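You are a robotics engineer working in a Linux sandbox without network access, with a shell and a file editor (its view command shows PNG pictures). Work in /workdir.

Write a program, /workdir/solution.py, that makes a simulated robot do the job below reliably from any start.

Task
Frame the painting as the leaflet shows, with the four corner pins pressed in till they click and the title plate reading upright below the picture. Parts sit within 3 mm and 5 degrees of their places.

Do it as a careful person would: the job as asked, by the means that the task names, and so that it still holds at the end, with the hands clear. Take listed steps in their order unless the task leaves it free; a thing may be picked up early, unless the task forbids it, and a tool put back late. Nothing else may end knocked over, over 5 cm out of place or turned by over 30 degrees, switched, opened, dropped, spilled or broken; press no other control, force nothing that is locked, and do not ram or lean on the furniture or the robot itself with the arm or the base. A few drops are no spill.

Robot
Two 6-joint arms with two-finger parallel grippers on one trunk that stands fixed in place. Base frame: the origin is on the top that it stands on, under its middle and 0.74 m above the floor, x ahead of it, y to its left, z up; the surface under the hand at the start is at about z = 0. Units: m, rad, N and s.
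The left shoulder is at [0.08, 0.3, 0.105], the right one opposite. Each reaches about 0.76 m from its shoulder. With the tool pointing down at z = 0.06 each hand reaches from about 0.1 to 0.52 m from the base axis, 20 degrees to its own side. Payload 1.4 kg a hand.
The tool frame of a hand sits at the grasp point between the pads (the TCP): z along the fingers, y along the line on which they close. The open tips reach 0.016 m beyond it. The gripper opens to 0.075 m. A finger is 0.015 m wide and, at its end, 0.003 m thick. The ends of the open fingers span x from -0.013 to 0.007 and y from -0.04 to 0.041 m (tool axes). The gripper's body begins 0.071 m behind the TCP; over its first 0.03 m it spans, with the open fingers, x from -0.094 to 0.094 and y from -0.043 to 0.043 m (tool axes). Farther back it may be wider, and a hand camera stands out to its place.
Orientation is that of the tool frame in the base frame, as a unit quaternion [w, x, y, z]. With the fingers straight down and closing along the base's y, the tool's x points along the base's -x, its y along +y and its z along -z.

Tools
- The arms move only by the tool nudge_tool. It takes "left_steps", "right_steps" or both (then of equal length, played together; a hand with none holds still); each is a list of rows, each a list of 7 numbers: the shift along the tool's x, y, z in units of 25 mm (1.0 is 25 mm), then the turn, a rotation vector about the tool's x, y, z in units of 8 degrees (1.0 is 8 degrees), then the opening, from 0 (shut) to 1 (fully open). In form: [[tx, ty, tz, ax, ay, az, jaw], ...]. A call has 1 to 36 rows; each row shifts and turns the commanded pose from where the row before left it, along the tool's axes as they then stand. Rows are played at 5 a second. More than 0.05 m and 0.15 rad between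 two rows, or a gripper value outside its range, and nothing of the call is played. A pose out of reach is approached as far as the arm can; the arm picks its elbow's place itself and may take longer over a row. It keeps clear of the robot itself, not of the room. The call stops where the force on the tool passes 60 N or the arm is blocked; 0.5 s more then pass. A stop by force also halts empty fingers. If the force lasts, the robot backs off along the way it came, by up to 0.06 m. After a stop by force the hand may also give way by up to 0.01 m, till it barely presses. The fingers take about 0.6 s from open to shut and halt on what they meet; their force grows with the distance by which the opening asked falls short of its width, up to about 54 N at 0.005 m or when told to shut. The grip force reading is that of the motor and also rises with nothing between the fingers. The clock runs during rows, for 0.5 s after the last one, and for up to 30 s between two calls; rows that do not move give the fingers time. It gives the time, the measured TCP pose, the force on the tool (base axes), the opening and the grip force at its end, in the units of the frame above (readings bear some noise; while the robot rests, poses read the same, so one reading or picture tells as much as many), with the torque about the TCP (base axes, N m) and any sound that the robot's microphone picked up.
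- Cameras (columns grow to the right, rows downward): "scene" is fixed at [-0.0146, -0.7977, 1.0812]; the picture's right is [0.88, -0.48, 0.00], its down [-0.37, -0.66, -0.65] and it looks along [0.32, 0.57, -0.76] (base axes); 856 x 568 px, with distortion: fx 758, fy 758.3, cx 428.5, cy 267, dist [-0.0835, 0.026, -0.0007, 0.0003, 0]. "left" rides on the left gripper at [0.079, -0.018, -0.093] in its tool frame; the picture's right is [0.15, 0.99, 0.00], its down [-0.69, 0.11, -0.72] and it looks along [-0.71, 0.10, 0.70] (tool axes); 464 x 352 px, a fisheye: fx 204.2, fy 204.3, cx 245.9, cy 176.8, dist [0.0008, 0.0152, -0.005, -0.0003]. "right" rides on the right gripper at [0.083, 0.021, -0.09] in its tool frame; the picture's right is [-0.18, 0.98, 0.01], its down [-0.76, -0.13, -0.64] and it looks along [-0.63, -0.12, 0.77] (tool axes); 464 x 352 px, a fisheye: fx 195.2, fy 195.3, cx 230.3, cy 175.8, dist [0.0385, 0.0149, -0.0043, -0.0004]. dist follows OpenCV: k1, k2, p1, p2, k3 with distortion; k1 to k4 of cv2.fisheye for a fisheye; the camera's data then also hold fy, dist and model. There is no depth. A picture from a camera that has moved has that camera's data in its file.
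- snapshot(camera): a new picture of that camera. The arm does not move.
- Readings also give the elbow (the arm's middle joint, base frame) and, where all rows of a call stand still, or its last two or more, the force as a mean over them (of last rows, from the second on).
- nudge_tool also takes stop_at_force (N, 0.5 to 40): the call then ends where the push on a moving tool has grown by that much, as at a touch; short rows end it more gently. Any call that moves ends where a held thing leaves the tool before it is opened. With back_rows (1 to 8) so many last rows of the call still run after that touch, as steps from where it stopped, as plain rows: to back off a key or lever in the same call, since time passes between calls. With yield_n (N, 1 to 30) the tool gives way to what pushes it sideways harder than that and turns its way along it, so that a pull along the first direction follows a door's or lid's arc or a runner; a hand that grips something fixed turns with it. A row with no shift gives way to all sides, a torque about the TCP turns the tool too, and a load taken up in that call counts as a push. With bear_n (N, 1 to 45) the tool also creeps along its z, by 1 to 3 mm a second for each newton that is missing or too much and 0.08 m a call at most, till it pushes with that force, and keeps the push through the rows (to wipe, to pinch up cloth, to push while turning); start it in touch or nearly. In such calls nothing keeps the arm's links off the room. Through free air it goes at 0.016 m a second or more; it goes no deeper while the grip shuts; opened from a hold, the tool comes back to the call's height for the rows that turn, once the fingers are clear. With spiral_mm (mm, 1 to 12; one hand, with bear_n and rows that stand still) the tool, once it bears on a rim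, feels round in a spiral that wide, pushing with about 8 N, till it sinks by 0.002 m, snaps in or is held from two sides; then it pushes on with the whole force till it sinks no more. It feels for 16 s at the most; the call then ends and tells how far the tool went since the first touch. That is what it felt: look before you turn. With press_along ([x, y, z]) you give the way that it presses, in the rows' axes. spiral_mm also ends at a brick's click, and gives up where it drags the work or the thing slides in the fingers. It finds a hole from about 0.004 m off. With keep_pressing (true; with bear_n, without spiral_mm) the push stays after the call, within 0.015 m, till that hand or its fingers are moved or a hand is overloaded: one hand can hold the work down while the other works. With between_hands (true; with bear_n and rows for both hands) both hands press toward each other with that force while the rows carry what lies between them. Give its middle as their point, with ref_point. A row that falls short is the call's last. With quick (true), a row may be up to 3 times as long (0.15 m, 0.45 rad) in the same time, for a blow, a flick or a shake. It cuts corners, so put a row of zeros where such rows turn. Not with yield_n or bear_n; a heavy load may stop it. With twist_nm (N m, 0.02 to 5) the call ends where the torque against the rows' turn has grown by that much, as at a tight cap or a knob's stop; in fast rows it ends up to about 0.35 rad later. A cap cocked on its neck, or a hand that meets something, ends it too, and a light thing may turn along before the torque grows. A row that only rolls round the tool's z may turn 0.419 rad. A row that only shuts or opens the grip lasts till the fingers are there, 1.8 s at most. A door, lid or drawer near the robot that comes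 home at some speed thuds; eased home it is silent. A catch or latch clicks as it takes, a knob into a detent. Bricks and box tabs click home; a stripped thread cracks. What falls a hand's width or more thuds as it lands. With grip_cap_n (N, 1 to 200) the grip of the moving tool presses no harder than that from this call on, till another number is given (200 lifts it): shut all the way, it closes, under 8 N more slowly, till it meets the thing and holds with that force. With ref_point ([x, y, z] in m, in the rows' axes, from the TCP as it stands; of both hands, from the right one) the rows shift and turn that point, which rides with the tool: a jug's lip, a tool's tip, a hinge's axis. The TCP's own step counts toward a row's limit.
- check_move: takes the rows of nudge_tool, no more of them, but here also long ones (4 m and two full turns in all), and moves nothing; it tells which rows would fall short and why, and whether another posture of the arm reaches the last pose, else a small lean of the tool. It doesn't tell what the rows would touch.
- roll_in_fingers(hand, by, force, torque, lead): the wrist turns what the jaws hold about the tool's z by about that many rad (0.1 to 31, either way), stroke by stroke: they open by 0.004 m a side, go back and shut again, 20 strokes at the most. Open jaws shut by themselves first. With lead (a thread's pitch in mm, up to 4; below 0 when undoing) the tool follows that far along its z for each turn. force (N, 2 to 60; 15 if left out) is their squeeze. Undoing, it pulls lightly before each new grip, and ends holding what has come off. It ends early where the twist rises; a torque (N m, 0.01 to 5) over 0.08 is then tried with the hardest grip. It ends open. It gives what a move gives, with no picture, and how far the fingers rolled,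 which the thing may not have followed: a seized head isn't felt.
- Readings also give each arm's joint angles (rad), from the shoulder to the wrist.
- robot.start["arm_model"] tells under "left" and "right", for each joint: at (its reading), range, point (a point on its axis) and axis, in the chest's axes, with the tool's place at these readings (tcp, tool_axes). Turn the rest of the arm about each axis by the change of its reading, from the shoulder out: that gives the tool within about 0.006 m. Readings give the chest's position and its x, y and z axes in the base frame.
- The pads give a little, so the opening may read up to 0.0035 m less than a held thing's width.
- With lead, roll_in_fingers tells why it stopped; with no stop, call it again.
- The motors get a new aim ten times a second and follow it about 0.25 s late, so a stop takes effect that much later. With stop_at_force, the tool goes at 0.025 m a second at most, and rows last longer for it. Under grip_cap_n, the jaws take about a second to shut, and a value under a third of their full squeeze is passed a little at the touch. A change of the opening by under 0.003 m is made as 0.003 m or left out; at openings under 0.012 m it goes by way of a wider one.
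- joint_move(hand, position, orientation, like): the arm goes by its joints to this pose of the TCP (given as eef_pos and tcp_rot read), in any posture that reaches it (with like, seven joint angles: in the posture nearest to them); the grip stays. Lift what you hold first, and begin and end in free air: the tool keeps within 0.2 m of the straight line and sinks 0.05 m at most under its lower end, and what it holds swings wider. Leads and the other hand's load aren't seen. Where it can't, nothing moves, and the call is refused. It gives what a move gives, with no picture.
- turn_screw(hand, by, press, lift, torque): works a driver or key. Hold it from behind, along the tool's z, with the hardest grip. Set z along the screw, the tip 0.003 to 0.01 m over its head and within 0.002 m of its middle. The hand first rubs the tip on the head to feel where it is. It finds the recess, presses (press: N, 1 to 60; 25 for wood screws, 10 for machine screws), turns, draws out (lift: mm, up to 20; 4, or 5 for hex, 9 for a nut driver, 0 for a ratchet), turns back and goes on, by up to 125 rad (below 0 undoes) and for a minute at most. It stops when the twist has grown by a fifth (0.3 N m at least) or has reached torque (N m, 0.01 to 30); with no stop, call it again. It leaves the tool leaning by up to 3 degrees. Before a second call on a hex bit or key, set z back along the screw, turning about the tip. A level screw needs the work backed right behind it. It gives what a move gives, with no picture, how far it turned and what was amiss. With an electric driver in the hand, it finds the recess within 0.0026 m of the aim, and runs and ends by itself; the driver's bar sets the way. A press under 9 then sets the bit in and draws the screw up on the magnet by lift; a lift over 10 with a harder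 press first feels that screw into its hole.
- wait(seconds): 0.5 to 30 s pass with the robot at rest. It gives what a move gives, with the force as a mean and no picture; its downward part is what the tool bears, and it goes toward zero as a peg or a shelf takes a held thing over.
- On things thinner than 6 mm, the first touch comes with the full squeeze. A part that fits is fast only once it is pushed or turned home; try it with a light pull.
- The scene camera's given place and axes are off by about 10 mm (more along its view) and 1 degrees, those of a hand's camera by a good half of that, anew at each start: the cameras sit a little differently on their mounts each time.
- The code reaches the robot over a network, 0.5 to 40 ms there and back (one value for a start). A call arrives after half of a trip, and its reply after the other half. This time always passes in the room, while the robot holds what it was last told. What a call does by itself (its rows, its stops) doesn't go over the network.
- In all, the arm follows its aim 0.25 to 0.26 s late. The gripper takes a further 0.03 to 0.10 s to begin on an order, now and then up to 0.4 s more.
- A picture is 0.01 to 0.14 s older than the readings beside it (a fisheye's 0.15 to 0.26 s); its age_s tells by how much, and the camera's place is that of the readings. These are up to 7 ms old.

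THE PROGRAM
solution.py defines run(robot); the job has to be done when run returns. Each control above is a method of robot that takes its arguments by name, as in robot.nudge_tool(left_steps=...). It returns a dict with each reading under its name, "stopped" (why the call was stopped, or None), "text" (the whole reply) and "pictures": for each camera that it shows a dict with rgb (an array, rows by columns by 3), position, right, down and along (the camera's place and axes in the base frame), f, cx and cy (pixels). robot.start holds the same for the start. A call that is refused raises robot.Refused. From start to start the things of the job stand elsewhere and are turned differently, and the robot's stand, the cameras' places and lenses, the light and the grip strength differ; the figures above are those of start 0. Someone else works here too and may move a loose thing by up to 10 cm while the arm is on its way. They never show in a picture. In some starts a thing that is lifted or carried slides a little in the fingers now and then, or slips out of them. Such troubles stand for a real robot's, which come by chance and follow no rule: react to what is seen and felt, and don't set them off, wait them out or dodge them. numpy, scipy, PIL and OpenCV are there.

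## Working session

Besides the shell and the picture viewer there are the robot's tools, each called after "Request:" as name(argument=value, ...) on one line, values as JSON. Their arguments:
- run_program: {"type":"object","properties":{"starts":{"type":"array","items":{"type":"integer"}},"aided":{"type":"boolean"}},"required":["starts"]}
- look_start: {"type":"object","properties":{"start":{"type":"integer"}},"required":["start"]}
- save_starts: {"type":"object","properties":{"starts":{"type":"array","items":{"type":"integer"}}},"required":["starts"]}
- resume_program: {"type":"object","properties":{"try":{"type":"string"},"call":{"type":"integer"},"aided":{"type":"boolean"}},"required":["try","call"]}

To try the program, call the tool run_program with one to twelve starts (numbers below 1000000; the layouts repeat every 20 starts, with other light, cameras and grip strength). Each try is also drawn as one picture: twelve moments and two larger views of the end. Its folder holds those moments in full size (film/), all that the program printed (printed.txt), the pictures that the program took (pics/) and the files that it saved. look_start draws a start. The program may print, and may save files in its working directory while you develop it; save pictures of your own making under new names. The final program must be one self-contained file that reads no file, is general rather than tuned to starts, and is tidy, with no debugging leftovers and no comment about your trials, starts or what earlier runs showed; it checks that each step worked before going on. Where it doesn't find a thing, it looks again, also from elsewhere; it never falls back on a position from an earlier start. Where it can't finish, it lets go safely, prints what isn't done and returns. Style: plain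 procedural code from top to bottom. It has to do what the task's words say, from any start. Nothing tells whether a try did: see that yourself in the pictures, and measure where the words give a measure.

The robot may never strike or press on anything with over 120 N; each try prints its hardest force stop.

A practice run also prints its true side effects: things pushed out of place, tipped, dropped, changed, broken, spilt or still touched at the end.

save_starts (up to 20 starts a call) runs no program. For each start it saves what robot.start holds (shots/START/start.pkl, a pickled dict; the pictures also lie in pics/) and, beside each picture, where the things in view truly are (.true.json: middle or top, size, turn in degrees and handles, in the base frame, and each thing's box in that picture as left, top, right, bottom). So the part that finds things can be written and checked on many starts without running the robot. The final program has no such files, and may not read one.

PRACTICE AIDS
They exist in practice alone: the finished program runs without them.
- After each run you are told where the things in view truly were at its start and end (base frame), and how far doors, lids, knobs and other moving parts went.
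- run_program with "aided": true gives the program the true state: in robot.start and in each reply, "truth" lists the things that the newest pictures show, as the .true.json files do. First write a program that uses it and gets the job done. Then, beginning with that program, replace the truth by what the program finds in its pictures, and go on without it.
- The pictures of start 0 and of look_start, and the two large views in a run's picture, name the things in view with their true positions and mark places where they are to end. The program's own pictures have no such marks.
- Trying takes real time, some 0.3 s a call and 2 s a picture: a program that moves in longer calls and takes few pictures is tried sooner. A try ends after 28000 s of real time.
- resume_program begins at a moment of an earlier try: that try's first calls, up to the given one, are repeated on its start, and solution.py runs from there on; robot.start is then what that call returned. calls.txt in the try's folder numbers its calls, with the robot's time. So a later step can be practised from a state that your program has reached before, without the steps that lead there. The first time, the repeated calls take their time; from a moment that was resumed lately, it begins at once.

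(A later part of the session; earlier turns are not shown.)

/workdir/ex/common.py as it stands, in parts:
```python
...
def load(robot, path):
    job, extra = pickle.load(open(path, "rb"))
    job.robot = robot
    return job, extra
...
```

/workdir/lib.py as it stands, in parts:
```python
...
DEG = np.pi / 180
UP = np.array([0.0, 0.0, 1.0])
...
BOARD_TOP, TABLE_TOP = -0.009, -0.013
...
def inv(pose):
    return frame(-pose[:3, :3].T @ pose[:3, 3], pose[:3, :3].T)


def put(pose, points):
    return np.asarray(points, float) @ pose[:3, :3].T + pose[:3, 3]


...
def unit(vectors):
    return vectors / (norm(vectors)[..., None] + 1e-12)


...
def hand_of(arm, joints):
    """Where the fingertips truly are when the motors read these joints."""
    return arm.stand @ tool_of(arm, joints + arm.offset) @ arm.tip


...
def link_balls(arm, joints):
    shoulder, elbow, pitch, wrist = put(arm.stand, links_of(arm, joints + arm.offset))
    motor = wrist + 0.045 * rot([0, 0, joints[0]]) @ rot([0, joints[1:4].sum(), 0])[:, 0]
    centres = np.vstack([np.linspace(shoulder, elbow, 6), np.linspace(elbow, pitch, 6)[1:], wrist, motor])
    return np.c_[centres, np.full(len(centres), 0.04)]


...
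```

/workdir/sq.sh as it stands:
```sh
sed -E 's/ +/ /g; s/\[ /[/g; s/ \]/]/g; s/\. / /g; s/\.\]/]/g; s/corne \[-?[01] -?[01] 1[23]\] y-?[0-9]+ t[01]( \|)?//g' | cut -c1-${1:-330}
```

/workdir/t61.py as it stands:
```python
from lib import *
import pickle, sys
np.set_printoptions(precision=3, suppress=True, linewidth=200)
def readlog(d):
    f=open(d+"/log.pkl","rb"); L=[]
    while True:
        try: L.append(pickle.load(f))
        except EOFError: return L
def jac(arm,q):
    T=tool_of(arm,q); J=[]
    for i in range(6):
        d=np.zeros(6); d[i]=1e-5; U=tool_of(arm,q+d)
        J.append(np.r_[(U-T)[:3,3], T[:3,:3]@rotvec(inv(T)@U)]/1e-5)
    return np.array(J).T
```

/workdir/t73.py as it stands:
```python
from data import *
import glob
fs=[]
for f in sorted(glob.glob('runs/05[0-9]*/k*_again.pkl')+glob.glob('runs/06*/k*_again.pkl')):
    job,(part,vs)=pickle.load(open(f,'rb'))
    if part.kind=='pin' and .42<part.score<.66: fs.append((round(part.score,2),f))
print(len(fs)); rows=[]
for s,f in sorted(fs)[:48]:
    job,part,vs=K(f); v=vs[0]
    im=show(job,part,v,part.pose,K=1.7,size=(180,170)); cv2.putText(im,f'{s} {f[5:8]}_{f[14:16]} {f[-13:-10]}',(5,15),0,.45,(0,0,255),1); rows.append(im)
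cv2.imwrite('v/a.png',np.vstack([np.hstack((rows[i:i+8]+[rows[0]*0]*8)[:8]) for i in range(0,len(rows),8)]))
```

View /workdir/v/a.png

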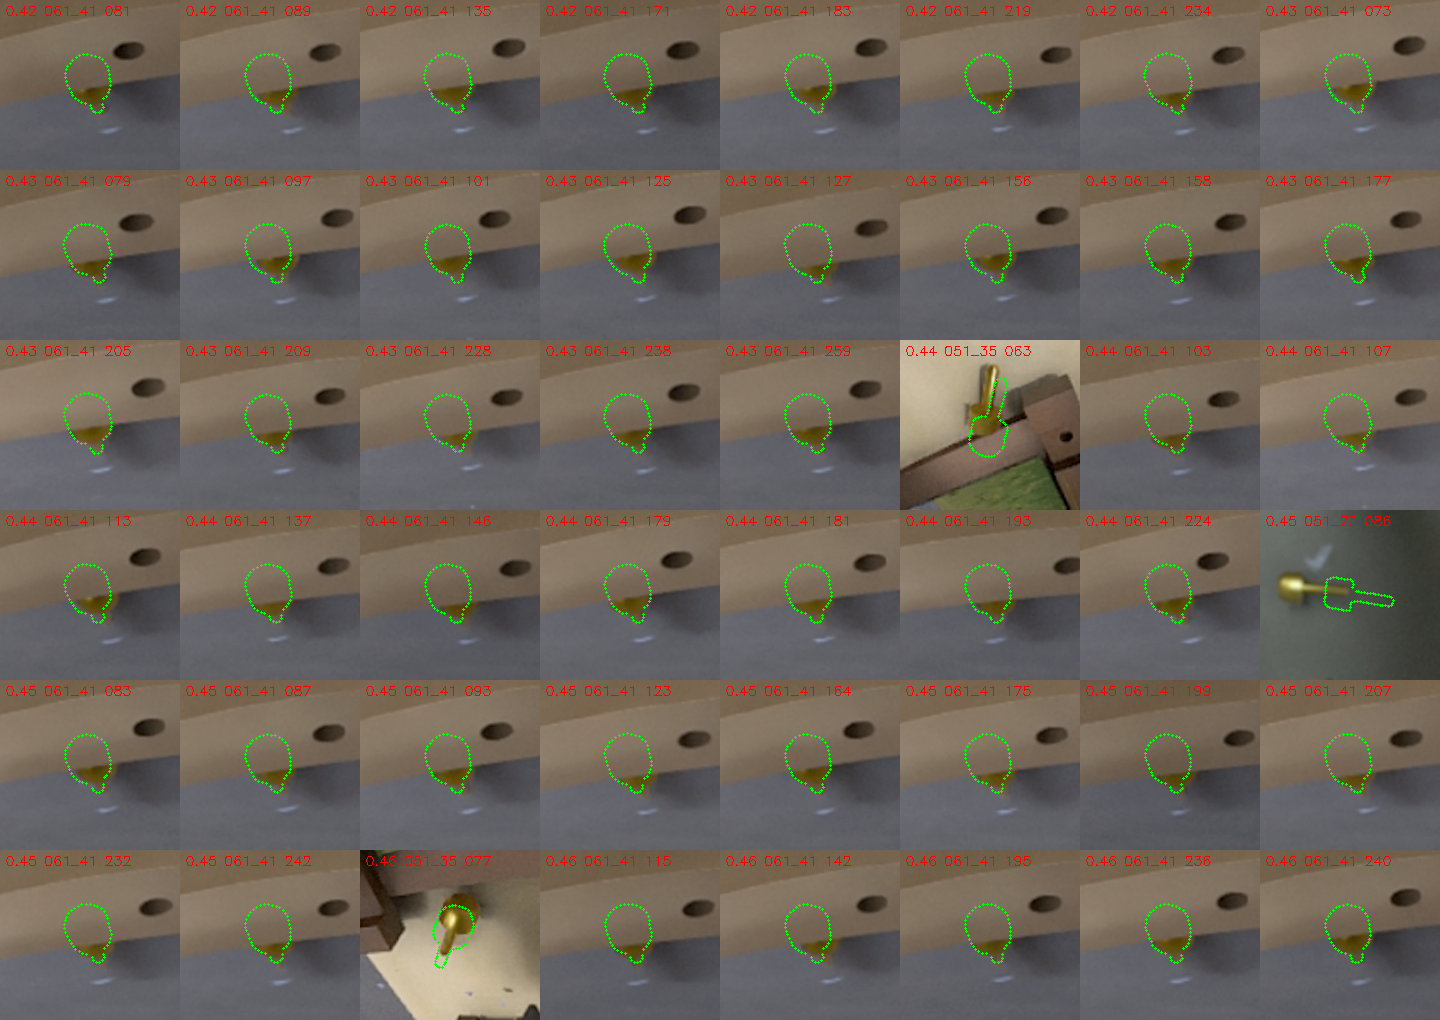

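```bash
cd /workdir && sed -i "s/if part.kind=='pin' and .42/if '061_start41' not in f and part.kind=='pin' and .38/" t73.py && python3 t73.py; cat src/40_vision.py | sed -n '/^def search/,$p'
```

```text
18
def search(dice, views, pose, outline_for, leeway, rounds):
    """Try many poses round a guess and keep the one whose outline lies on the clearest edges. Returns it and its score."""
    total = np.zeros(6)
    for _ in range(rounds):
        changes = dice.normal(size=(250, 6)) * 10 ** dice.uniform(-1, 0.2, (250, 1)) * (dice.uniform(size=(250, 6)) < 0.4) * leeway
        changes[0] = 0
        strengths = [np.zeros((5, len(changes)))]
        for view in views:
            points, kind, _, normal = edges_in(view, pose, outline_for(put(inv(pose), view.pose[:3, 3])))
            tried = points[:, None] + changes[:, :3] + np.cross(changes[:, 3:], points[:, None])
            at = project(view.picture, np.float32(put(inv(view.pose) @ pose, tried)))
            before, middle, after = (sample(view.rgb, at + k * normal[:, None]) for k in (-1.5, 0, 1.5))
            strengths.append(np.tanh(edge_strength(before, middle, after, middle, kind) / 0.15) * sample(view.clear, at))
        scores = np.vstack(strengths).mean(0) - 0.004 * (((total + changes) / leeway) ** 2).sum(1)
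        pose, total = nudged(pose, changes[scores.argmax()]), total + changes[scores.argmax()]
    return pose, scores.max()


def fit(views, pose, outline_for, leeway, reaches, expected=None):
    """Fit a thing's pose to its edges in the views. leeway is the expected error of each of its six freedoms.

    Returns the pose and the share of the outline in sight that was found where it should be.
    """
    first = pose if expected is None else expected
    for reach in reaches:
        traces = [trace(view, pose, outline_for(put(inv(pose), view.pose[:3, 3])), reach) for view in views]

        def residuals(change):
            tried = nudged(pose, change)
            off = inv(first) @ tried
            misses = [((pixels(view, put(tried, points)) - found) * normal).sum(1)
                      for view, (points, normal, found, _) in zip(views, traces)]
            return np.concatenate(misses) / (0.15 * reach), np.r_[off[:3, 3], rotvec(off)] / leeway

        change, _ = solve(residuals, 6)
        misses = np.abs(residuals(change)[0]) * 0.15 * reach
        pose = nudged(pose, change)
    return pose, (misses < 0.8).sum() / max(20, sum(t[3] for t in traces))
```

View /workdir/v/a.png

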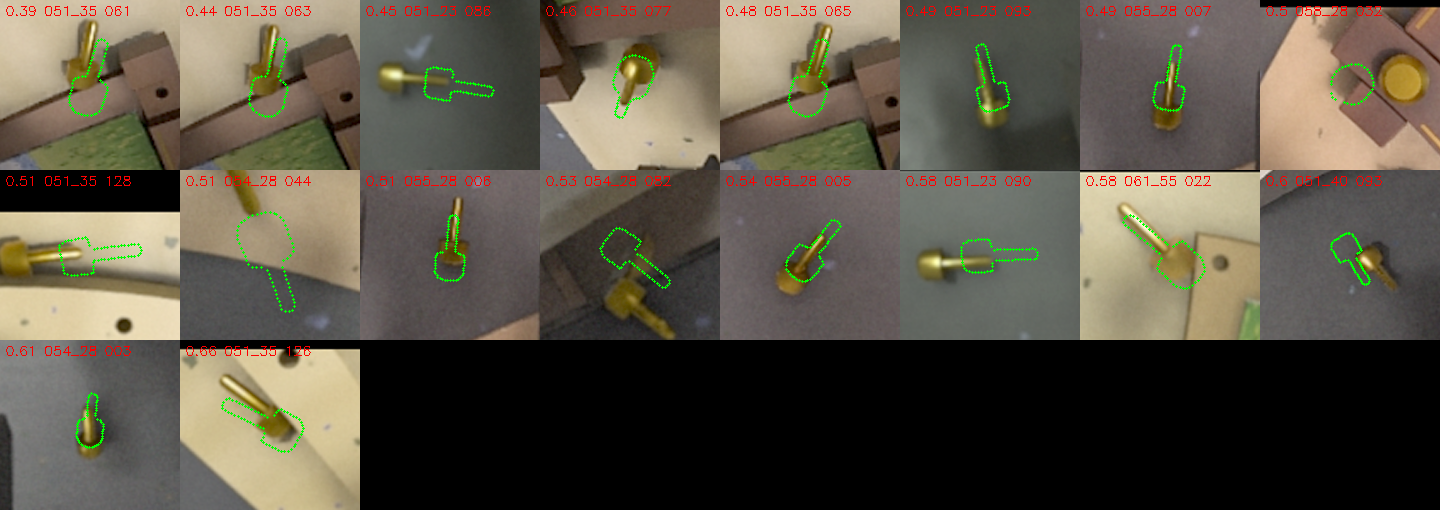

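```bash
cd /workdir && cat t66.py; grep -B1 -A1 -E "down .* (True|[1-9][0-9] False)" runs/061_start29/out.txt | grep -v "^--" | grep -E "take|down|in hand" | bash sq.sh 150 | head -50; cat src/84_pins.py
```

```text
from t61 import *
job,_=pickle.load(open(sys.argv[1]+"/"+sys.argv[2],"rb"))
L=readlog(sys.argv[1]); a,b=int(sys.argv[3]),int(sys.argv[4])
np.set_printoptions(precision=2); last=-9
for n,name,aim,q,fm,f,m,st in L:
    if a<=n<=b and norm(fm)>12 and n>last+3:
        last=n
        arm=[x for x in job.arms if x.name==name][0]; h=hand_of(arm,q)
        sh=hand_shape(arm,.04); B=moved(h,sh); things=fixtures(job)+floors(job)+furniture(job)
        D=np.array([distance_to(o,B[:,:3])-B[:,3] for o in things])
        def near(sl): d=D[:,sl]; i,j=np.unravel_index(d.argmin(),d.shape); return f"{d.min()*1000:.0f}mm o{i} {(sh[sl][j]*1000).round()}"
        print(n,st[-3:],"q",q,"h",h[:3,3]*100,"F",fm.round(),"M",m,"lever",(np.cross(fm,m)/(fm@fm)*1000).round(),"x",h[:3,0],"| fingers",near(slice(0,-15)),"body",near(slice(-15,None)),"links",round(gap(link_balls(arm,q)[4:],things),3),round(elbow_room(job,arm,q,.04,alone=True),3))
print(job.painting[:3,3],job.board[:3,3],job.scale,[(a.offset/DEG,a.mount[:3,3]*1000) for a in job.arms])
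take long rail left score 0.85 [6.11 1.36 -0.92] [0.04 -0.01 0.28] cost 2.8 [0.15 -0.03 -0.99]
 down [0.39 -1.07 3.18] [0.28 0.15 -0.24] 11 True opening 0.0466 0.0237 [0.39 -1.07 3.18] [0.28 0.15 -0.24]
 in hand 0.69 [1.4 0.11 -0.38] [0.13 -0.4 0.15] 0.0231
 lowered [8 -12.2 18.8] 0.94 swept [-1.2 -11 18.7] -1.51 down [-2.7 -13.5 8.8] 0.17 back [2.2 -12.4 9.2] -0.32 see short rail True [[-0.2, -12.6, 8.5]
 in hand 0.77 [-0.74 -0.33 1.05] [0.5 0.07 0.36] 0.0231
 lowered [-6.2 -12.6 19] 0.75 swept [7.1 -10 18.8] -0.57 down [6.8 -11 13.8] -2.41 back [-1.8 -12.7 12] -2.09 see short rail True [[0.0, -11.1, 7.4], 
take corner pin right score 0.93 [-1.67 -0.15 -1.13] [-0.07 0.05 0.09] cost 5.6 [0.23 -0.59 -0.78]
 down [-7.43 2.98 5.17] [-0.13 -1.53 1.02] 15 True opening 0.0388 0.016 [-7.43 2.98 5.17] [-0.13 -1.53 1.02]
take corner pin right score 0.93 [-1 -2.15 -0.09] [0.95 -0.37 -1.31] cost 6.9 [0.21 -0.59 -0.78]
 down [-5.24 1.86 4.73] [0.17 -1.04 1.16] 12 True opening 0.0418 0.016 [-5.24 1.86 4.73] [0.17 -1.04 1.16]
take corner pin right score 0.92 [-2.33 -0.54 -1.52] [0.25 -0.12 -0.34] cost 8.4 [0.22 -0.59 -0.78]
 down [-4.78 2.23 6.51] [-0.16 -1.56 1.12] 16 True opening 0.0418 0.016 [-4.78 2.23 6.51] [-0.16 -1.56 1.12]
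take corner pin right score 0.85 [0.16 1.06 0.16] [1.26 -0.11 -1.73] cost 4.0 [-0.55 -0.22 -0.81]
 down [-3.18 0.11 1.85] [-0.56 -2.03 1.48] 16 True opening 0.0418 0.016 [-3.18 0.11 1.85] [-0.56 -2.03 1.48]
take corner pin right score 0.87 [0.78 -0.14 0.56] [0.24 -0.09 -0.33] cost 5.5 [-0.53 -0.24 -0.81]
 down [-4.24 0.02 1.29] [-0.61 -1.77 0.83] 12 True opening 0.0415 0.016 [-4.24 0.02 1.29] [-0.61 -1.77 0.83]
take corner pin right score 0.82 [-0.27 1.41 -0.23] [0.59 0.01 -0.8] cost 7.0 [-0.55 -0.23 -0.8]
 down [-3.98 0.74 1.89] [-0.39 -1.42 0.7] 17 True opening 0.0415 0.016 [-3.98 0.74 1.89] [-0.39 -1.42 0.7]
take corner pin right score 0.78 [-0.69 2.77 -0.55] [0.11 0.01 -0.14] cost 8.5 [-0.54 -0.24 -0.81]
 down [-3.38 -0.14 1.92] [-0.31 -1.63 1.09] 12 True opening 0.0415 0.016 [-3.38 -0.14 1.92] [-0.31 -1.63 1.09]
take corner pin right score 0.92 [-0.3 0.19 -0.33] [0.67 0.01 -0.91] cost 4.1 [-0.54 -0.24 -0.81]
 down [-4.01 -0.58 1.98] [-0.16 -2.1 1.64] 16 True opening 0.0422 0.016 [-4.01 -0.58 1.98] [-0.16 -2.1 1.64]
take corner pin right score 0.92 [1.16 -2.66 0.94] [1.35 -0.1 -1.88] cost 4.0 [0.33 0.49 -0.81]
 down [-1.82 0.04 2.04] [-0.49 -0.71 -0.2] 12 True opening 0.0418 0.016 [-1.82 0.04 2.04] [-0.49 -0.71 -0.2]
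take corner pin right score 0.93 [1.23 -2.07 0.91] [0.46 -0.06 -0.63] cost 5.5 [0.35 0.48 -0.81]
 down [-2.18 0.78 0.87] [-0.26 -0.94 -0.75] 15 True opening 0.0418 0.016 [-2.18 0.78 0.87] [-0.26 -0.94 -0.75]
take corner pin right score 0.93 [0.98 -0.72 0.76] [0.06 -0.09 -0.08] cost 7.0 [0.34 0.48 -0.81]
 down [-2.75 1.76 0.3] [-0.42 -1.35 -0.53] 15 False opening 0.0153 0.016 [-4.36 1.86 -0.32] [-0.34 -1.49 -0.39]
 in hand 0.84 [2.92 0.18 0.63] [-0 -0.17 0.03] 0.0153
take corner pin right score 0.82 [-0.74 1.8 -0.55] [0.66 -0.06 -0.91] cost 5.5 [-0.53 -0.24 -0.81]
 down [-3.53 0.37 1.37] [-0.84 -1.95 1.17] 11 True opening 0.0418 0.016 [-3.53 0.37 1.37] [-0.84 -1.95 1.17]
take corner pin right score 0.9 [-0.23 0.58 -0.09] [0.34 -0.07 -0.48] cost 7.1 [-0.53 -0.25 -0.81]
 down [-4.59 0.08 1.53] [-0.24 -2.22 1.35] 14 True opening 0.0415 0.016 [-4.59 0.08 1.53] [-0.24 -2.22 1.35]
take corner pin right score 0.86 [0.08 0.12 0.07] [0.15 -0.06 -0.21] cost 8.6 [-0.53 -0.25 -0.81]
 down [-4.18 0.29 2.4] [-0.12 -1.87 1.05] 11 True opening 0.0415 0.016 [-4.18 0.29 2.4] [-0.12 -1.87 1.05]
take corner pin right score 0.93 [-1.36 -0.17 -1.03] [-0.46 0.27 0.62] cost 10.2 [0.24 -0.58 -0.78]
 down [-6.39 1.7 6.01] [-0.21 -1.28 0.59] 11 True opening 0.0418 0.016 [-6.39 1.7 6.01] [-0.21 -1.28 0.59]


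# ---------------------------------------------------------------- pins and plate

def sockets(job, part, pose):
    """The holes that take the part's shaft or pegs when it sits at a pose, their radius, and how far those stand out."""
    places, radius, length = ([0], HOLE_RADIUS, -SHAFT[-1][1]) if part.kind == "pin" else ([-PEG_PLACE, PEG_PLACE], PEG_HOLE, -PEG[-1][1])
    return put(pose, np.outer(places, (job.scale, 0, 0))), radius * job.scale, length * job.scale


def crosswise(eye, target, views):
    """How nearly an eye looks at a target from the side, for the view to which it stands most across."""
    ways = unit((np.array([eye] + [view.pose[:3, 3] for view in views]) - target) * [1, 1, 0.3])
    return np.abs(np.cross(ways[0], ways)[:, 2]).max()


def watch(job, arm, seat, views):
    """Place the other hand's camera to see the held part over its seat from a new side. Returns its view or None."""
    holes, _, length = sockets(job, arm.held, job.painting @ seat)
    points = [hole + UP * np.linspace(0, length * 0.6 + 0.008, 8)[:, None] for hole in holes]
    points = np.vstack([holes.mean(0)] + points + [put(job.painting, job.spots[:2 * len(holes)] * job.scale)])

    def liking(eye, target):
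        return crosswise(eye, target, views) - 1.5 * abs(from_above(eye, target) - 0.5)

    return go_and_look(job, other(job, arm), points, 0.13, liking, 0.035, 2.2)


def tie_to_holes(job, arm, seat, view):
    """Correct a view's pose by the holes under the held part. Tells whether it shows any."""
    holes, radius, _ = sockets(job, arm.held, job.painting @ seat)
    known = anchor(job, view)
    local = inv(hand_now(arm) @ arm.held.grip)
    holes = [hole for hole in holes if not hidden(put(local, view.pose[:3, 3]), put(local, rim(hole, radius)[:, :3]), arm.held.boxes[:1] * job.scale).any()]
    found = [find_hole([view], frame(hole), radius, (0.004, 0.004, 0.002)) + (hole,) for hole in holes]
    errors = [hole - place for place, seen, hole in found if seen]
    say("    view", view.arm.name, known, (np.array(errors) * 1000).round(1).tolist(), (put(inv(job.painting @ frame(seat[:3, 3])), view.pose[:3, 3]) * 100).round(), end="")  #DEBUG
    if errors:
        view.pose = frame(np.mean(errors, axis=0)) @ view.pose
    return bool(errors)


def sight(job, arm, seat):
    """Measure from two sides how the held part stands over the holes of its seat, and note that in its grip. Tells whether it was seen."""
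    part, views, own = arm.held, [], look(job, arm.name)
    for attempt in range(4):
        view = watch(job, arm, seat, views) if attempt else own
        if view is not None and tie_to_holes(job, arm, seat, view):
            views.append(view)
            if crosswise(view.pose[:3, 3], hand_now(arm)[:3, 3], views) > 0.6:
                break
    else:
        views += [own] * all(view is not own for view in views)
    guess = hand_now(arm) @ part.grip
    pivot = frame(guess[:3, 3], hand_now(arm)[:3, :3])
    pose, score = locate(job, part, views, guess, pivot, (2.5, 2, 2.5, 1, 5, 1.5), 10)
    say("  sight", round(score, 2), mm(inv(job.painting @ seat) @ pose), "change", mm(inv(pivot) @ pose @ inv(guess) @ pivot))  #DEBUG
    if score > 0.4:
        part.grip = inv(hand_now(arm)) @ pose
    keep("sight", job, part, views)  #DEBUG
    return score > 0.4


def askew(job, arm, seat):
    """How far the held part is turned from its seat, in units of what its holes put up with."""
    leeway = (3, 3, 360) if arm.held.kind == "pin" else (3, 1.5, 0.7)
    return norm(rotvec(inv(job.painting @ seat) @ hand_now(arm) @ arm.held.grip) / DEG / leeway)


def sink(job, arm, point, target, step, depth, force):
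    """Lower a point of the hand onto a target, till a pin clicks or up to a depth below it or a force. Returns the depth reached.

    What holds the hand up would bend the soft wrist and drag the work aside, so each joint is braced against it.
    While the push is light, the hand also circles a little to slip off edges.
    """
    start, lag, clicks = hand_now(arm), aimed(arm) - arm.joints, job.clicks
    lifts = np.array([put(hand_of(arm, arm.joints + turned) - start, point)[2] for turned in 1e-4 * np.eye(6)]) / 1e-4
    brace = lifts / STIFFNESS / (lifts @ (lifts / STIFFNESS))
    first = miss = target - put(start, point)
    way, held_up, growth, reached = first * [1, 1, 0], 0.0, 0.0, first[2]
    for _ in range(20):
        clicked = job.clicks > clicks
        way[2] -= step + min(0.15 * max(held_up, 0), 0.002)
        circle = [0.002 * rot(UP * angle * DEG)[:, 0] for angle in range(0, 361, 45) if growth > 0.6 * step and arm.force[2] < 12]
        braced = max(0.0, held_up + 0.5 * growth - 0.001)
        path = [joints_for(arm, frame(way + aside + braced * UP) @ start) + lag - braced * brace for aside in circle + [0]]
        cut = play(job, arm, [(aimed(arm) + path[0]) / 2] + path)["cut"]
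        miss = target - put(hand_now(arm), point)
        growth = first[2] - miss[2] - way[2] - held_up
        held_up, reached = held_up + growth, max(reached, miss[2])
        way[:2] += 0.5 * miss[:2] * (arm.force[2] < 12)
        say("o" * bool(circle), (miss @ job.painting[:3, :3] * -1000).round(1), round(arm.force[2]), end="", sep="")  #DEBUG
        if cut or clicked or reached > depth or arm.force[2] > force or norm(miss[:2]) > 0.004 + 0.0002 * arm.force[2]:
            break
    for again in range(3):
        if not again or arm.force[2] > 7:
            play(job, arm, np.linspace(aimed(arm), arm.joints + lag, 5)[1:])
    return reached


def dip(job, arm, seat):
    """Ease the held part's shaft or pegs down into their holes till they meet something. Returns how deep they got."""
    _, _, length = sockets(job, arm.held, seat)
    tip, hole = put(arm.held.grip, -UP * length), put(job.painting, seat[:3, 3])
    for step in range(14):
        miss = hole - put(hand_now(arm), tip)
        if miss[2] > -0.003 and norm(miss[:2]) < 0.0004 + 0.00004 * step:
            break
        shift(job, arm, np.r_[0.7 * miss[:2], np.clip(0.6 * (miss[2] + 0.002), -0.002, 0.002)], 0.003)
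    say("  dip", step, (miss @ job.painting[:3, :3] * -1000).round(1), round(askew(job, arm, seat), 1), round(arm.force[2]), end=" ->")  #DEBUG
    depth = sink(job, arm, tip, hole, 0.002, min(length + 0.002, 0.012), arm.force[2] + (13 if arm.held.kind == "pin" else 7))
    truth(job, "", (arm.held.kind,))  #DEBUG
    return depth


def insert(job, arm, seat):
    """Bring the held part's shaft or pegs into their holes with no force, and let go. seat is in the painting's frame."""
    part = arm.held
    _, _, length = sockets(job, part, seat)
    bring(job, arm, raised(seat, length - 0.012))
    poised = job.painting @ raised(seat, length + 0.009)
    lower(job, arm, poised @ inv(part.grip), 0.002)
    for attempt in range(10):
        still_held(arm)
        if not (sight(job, arm, seat) or sight(job, arm, seat)):
            raise Trouble(f"the {part.name} has shifted in the fingers")
        far_off = askew(job, arm, seat) > 2.5
        for _ in range(2):
            if askew(job, arm, seat) > 1:
                glide(job, arm, poised @ inv(part.grip), 0.004)
        if far_off and attempt % 2 == 0:
            continue
        depth = dip(job, arm, seat)
        if depth > 0.006:
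            part.seat, part.squared = seat, hand_now(arm)[:3, 1] @ job.painting[:3, :3]
            let_go(job, arm)
            rise(job, arm)
            truth(job, "", (part.kind,))  #DEBUG
            return
        shift(job, arm, UP * (0.01 + depth), 0.004)
        steer(job, arm, part.grip[:3, 3], poised[:3, 3], 0.003, 3)
    raise Trouble(f"the {part.name} does not go into its hole")


def press(job, part, width, force):
    """Press a part down in its seat till it clicks or up to a force.

    With a width it is gripped, across the way that it was last gripped, and set straight; else shut fingertips push on its top.
    """
    def spot():
        return frame(put(part.pose, UP * (0.0045 - 0.002 * (len(part.missed) % 3) if width else part.points[:, 2].max() + 0.003)), job.painting[:3, :3])

    hands = [turn(z=yaw * DEG) @ turn(y=lean * DEG) @ DOWN @ frame((width / 10 or 0.0035 * np.tanh(lean / 8), 0, 0))
             for yaw, lean in product(range(0, 360, 15), range(-35, 36, 5))]
    holds = [SimpleNamespace(arm=arm, hand=hand, width=width, cost=6 * norm(hand[:2, 2]) + 2 * abs(hand[:3, 1] @ part.squared))
             for arm, hand in product(job.arms, hands)]
    options = easiest(job, holds, [spot()], things_near(job, part, part.pose))
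    if not options:
        raise Trouble(f"no hand can press on the {part.name}")
    arm, hand = options[0][1].arm, options[0][1].hand
    view = hover(job, arm, spot() @ hand, 0.05)
    follow_painting(job, view)
    pose, score = locate(job, part, [view], part.pose, job.painting @ raised(part.seat, -0.004), (0.4, 0.4, 3, 8, 8, 0.5), 14)
    keep("press", job, part, view)  #DEBUG
    part.pose, part.squared = pose if score > 0.45 else part.pose, hand[:3, 1]
    hand = spot() @ hand
    set_jaw(job, arm, 2.2 * width)
    lower(job, arm, hand)
    set_jaw(job, arm, 0.0)
    say("  press", arm.name, round(score, 2), mm(inv(job.painting @ frame(part.seat[:3, 3])) @ pose), hand[:3, 2].round(2), arm.opening, end="")  #DEBUG
    if abs(arm.opening - width) < 0.004:
        aside = (job.painting @ part.seat - spot())[:3, 3] * [1, 1, 0]
        if width and norm(aside) > 0.002:
            shift(job, arm, aside, 0.0015)
        sink(job, arm, np.zeros(3), hand_now(arm)[:3, 3], 0.0035, 0.04, force)
    else:
        part.missed.append(width)
    set_jaw(job, arm, 1.8 * width)
    rise(job, arm)
    truth(job, "", (part.kind,))  #DEBUG


def see_pin(job, part):
    """Look from two sides how a pin sits in its hole. Returns its pose in its seat's frame, or None where it is not there."""
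    views = views_of_painting(job, sockets(job, part, raised(job.painting @ part.seat, 0.008))[0], 0.15)
    seat = job.painting @ part.seat
    fits = [locate(job, part, views, raised(seat, height), raised(seat, -0.004), (1.2, 1.2, 3, 5, 5, 1), 12) for height in (0, 0.006, 0.012, 0.018)]
    part.pose, score = max(fits, key=lambda found: found[1])
    say("  seat", part.name, round(score, 2), mm(inv(seat) @ part.pose)); keep("seat", job, part, views)  #DEBUG
    return inv(seat) @ part.pose if score > 0.45 else None


def set_pin(job, sign):
    """Put a pin into a corner's hole and press it in till it clicks."""
    seat = frame(np.r_[sign * CORNER, RAIL_HEIGHT] * job.scale)
    pins = [part for part in job.parts if part.kind == "pin" and not part.done]
    if all(part.seat is None for part in pins):
        arm, goal = fetch(job, pins, lambda part: alike(part, raised(seat, 0.009)))
        job.clicks = 0
        insert(job, arm, raised(goal, -0.009))
    part = next(part for part in pins if part.seat is not None)
    part.pose, straight = job.painting @ raised(seat, 0.011), False
    for force in (35, 40, 47, 47, 47):
        if not job.clicks:
            press(job, part, 0.0 if straight else 2 * HEAD[0][0] * job.scale, force)
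        off = frame() if job.clicks else see_pin(job, part)
        if off is None:
            part.pose = part.seat = None
            raise Trouble(f"a {part.name} is not in its hole")
        if job.clicks or straight and force > 40 and off[2, 3] < 0.0012:
            part.pose, part.done = job.painting @ seat, True
            return
        straight = off[2, 3] < (0.002 if straight else 0.011) and norm(off[:2, 3]) < 0.0025
    raise Trouble(f"a {part.name} does not click in")


def set_plate(job):
    """Put the title plate upright into the bottom rail's holes and see that it sits flat."""
    seat = flat(0, -CORNER[1] * job.scale, RAIL_HEIGHT * job.scale, 0)
    part = next(part for part in job.parts if part.kind == "plate")
    if part.seat is None:
        arm, _ = fetch(job, [part], lambda part: [raised(seat, 0.001)])
        insert(job, arm, seat)
    for force in (12, 20, 35, 0):
        views = views_of_painting(job, sockets(job, part, raised(job.painting @ seat, 0.008))[0], 0.15)
        off = title_shift(job, job.painting @ seat, views)
        say("  plate", off); keep("seat", job, part, views)  #DEBUG
        if off is not None and norm(off[:2]) < 0.003:
            part.pose, part.done = job.painting @ seat @ frame(off), off[2] < 0.002
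            if part.done:
                return
            if force:
                press(job, part, 0.0, force)
    part.seat = None
    raise Trouble(f"the {part.name} does not sit upright in its holes")
```

```bash
cd /workdir && cat > t74.py <<'E'
from t61 import *
job,_=pickle.load(open(sys.argv[1]+"/"+sys.argv[2],"rb"))
L=readlog(sys.argv[1]); last=-9
for i,(n,name,aim,q,fm,f,m,st) in enumerate(L):
    if fm[2]>10 and n>last+4 and 'take' in st and 'lower' in st:
        last=n
        k=i
        while L[k][4][2]>3: k-=1
        arm=[x for x in job.arms if x.name==name][0]; h=hand_of(arm,q)
        dF,dM=fm-L[k][4],m-L[k][6]
        lever=np.array([-dM[1],dM[0],0])/dF[2]
        u=unit(h[:3,2]*[1,1,0]); w=np.cross(UP,u)
        tz=(job.board[2,3]+TABLE_TOP*job.scale)
        root=put(h,[-.09,0,-.08])
        print(n,'tip z',round((h[2,3]-tz)*1000),'x.z',round(h[2,0],2),'y.z',round(h[2,1],2),'dF',dF.round(),'lever along/side',round(lever@u*1000),round(lever@w*1000),'root in board',(put(inv(job.board),root)*1000).round(),'links',(link_balls(arm,q)[-3:,2]*1000-tz*1000).round(),'dq',((aim-q-L[k][2]+L[k][3])/DEG).round(1))
E
python3 t74.py runs/061_start29 m297.pkl | bash sq.sh 200
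```

```text
147 tip z 16 x.z -0.16 y.z 0.01 dF [2 -0 9] lever along/side 15 36 root in board [-312 56 97] links [276 203 209] dq [-0.3 0.2 0.5 -0.7 0 0.2]
311 tip z 17 x.z 0.6 y.z -0.25 dF [-3 1 13] lever along/side -126 2 root in board [271 192 11] links [201 129 139] dq [0.1 0.5 1 -1.3 1.4 -1]
324 tip z 15 x.z 0.59 y.z -0.24 dF [-6 1 10] lever along/side -139 1 root in board [271 192 11] links [202 130 139] dq [-0.1 0.2 0.8 -1.2 0.9 -0.9]
339 tip z 16 x.z 0.6 y.z -0.25 dF [1 2 15] lever along/side -132 -2 root in board [269 193 11] links [201 129 138] dq [-0.4 0.6 0.6 -1.5 1.7 -0.7]
379 tip z 9 x.z 0.61 y.z 0.01 dF [0 2 9] lever along/side -117 2 root in board [441 -65 4] links [193 125 105] dq [-0.2 0.6 -0.2 -1.6 1.6 -0.5]
394 tip z 9 x.z 0.61 y.z 0.0 dF [4 5 10] lever along/side -19 30 root in board [442 -66 4] links [193 126 106] dq [-0.2 0.4 -0.2 -1.2 1.5 -0.3]
407 tip z 9 x.z 0.61 y.z 0.0 dF [6 5 8] lever along/side -13 19 root in board [444 -64 4] links [193 126 106] dq [-0 0.4 0.3 -1.2 0.8 -0.1]
424 tip z 9 x.z 0.61 y.z 0.01 dF [6 4 11] lever along/side -34 20 root in board [441 -65 4] links [192 125 105] dq [-0.3 0.7 -0.1 -1.6 1.4 -0.3]
459 tip z 9 x.z 0.62 y.z 0.01 dF [2 2 9] lever along/side -56 9 root in board [441 -67 4] links [192 125 105] dq [-0.2 0.7 -0.2 -1.9 1.7 -0.4]
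494 tip z 7 x.z 0.59 y.z -0.01 dF [-3 -6 11] lever along/side -25 25 root in board [529 -249 6] links [192 128 104] dq [-0.1 0 0.6 -1.3 -0 -0]
508 tip z 7 x.z 0.6 y.z -0.01 dF [-2 -4 9] lever along/side -22 20 root in board [524 -257 5] links [192 127 105] dq [0.2 0.6 0.4 -1.2 -0.2 0.1]
522 tip z 7 x.z 0.6 y.z -0.0 dF [-4 -5 8] lever along/side -14 24 root in board [524 -257 5] links [192 127 104] dq [0.1 0.2 0.2 -1.1 -0.1 -0.1]
688 tip z 8 x.z 0.61 y.z 0.0 dF [3 4 9] lever along/side -44 16 root in board [439 -67 3] links [193 125 105] dq [-0.3 0.6 0 -1.5 1.8 -0.3]
702 tip z 9 x.z 0.62 y.z 0.01 dF [6 6 12] lever along/side -13 21 root in board [439 -68 4] links [192 125 105] dq [-0.3 0.2 0.5 -2.3 1.6 -0.2]
717 tip z 9 x.z 0.61 y.z 0.01 dF [3 5 10] lever along/side -23 32 root in board [440 -66 4] links [193 126 106] dq [-0.2 0.2 0.2 -1.6 1.4 -0.2]
732 tip z 17 x.z 0.59 y.z -0.26 dF [3 2 9] lever along/side -147 4 root in board [271 190 12] links [201 130 140] dq [-0.1 0.8 -0.6 0.4 1.2 0]
```

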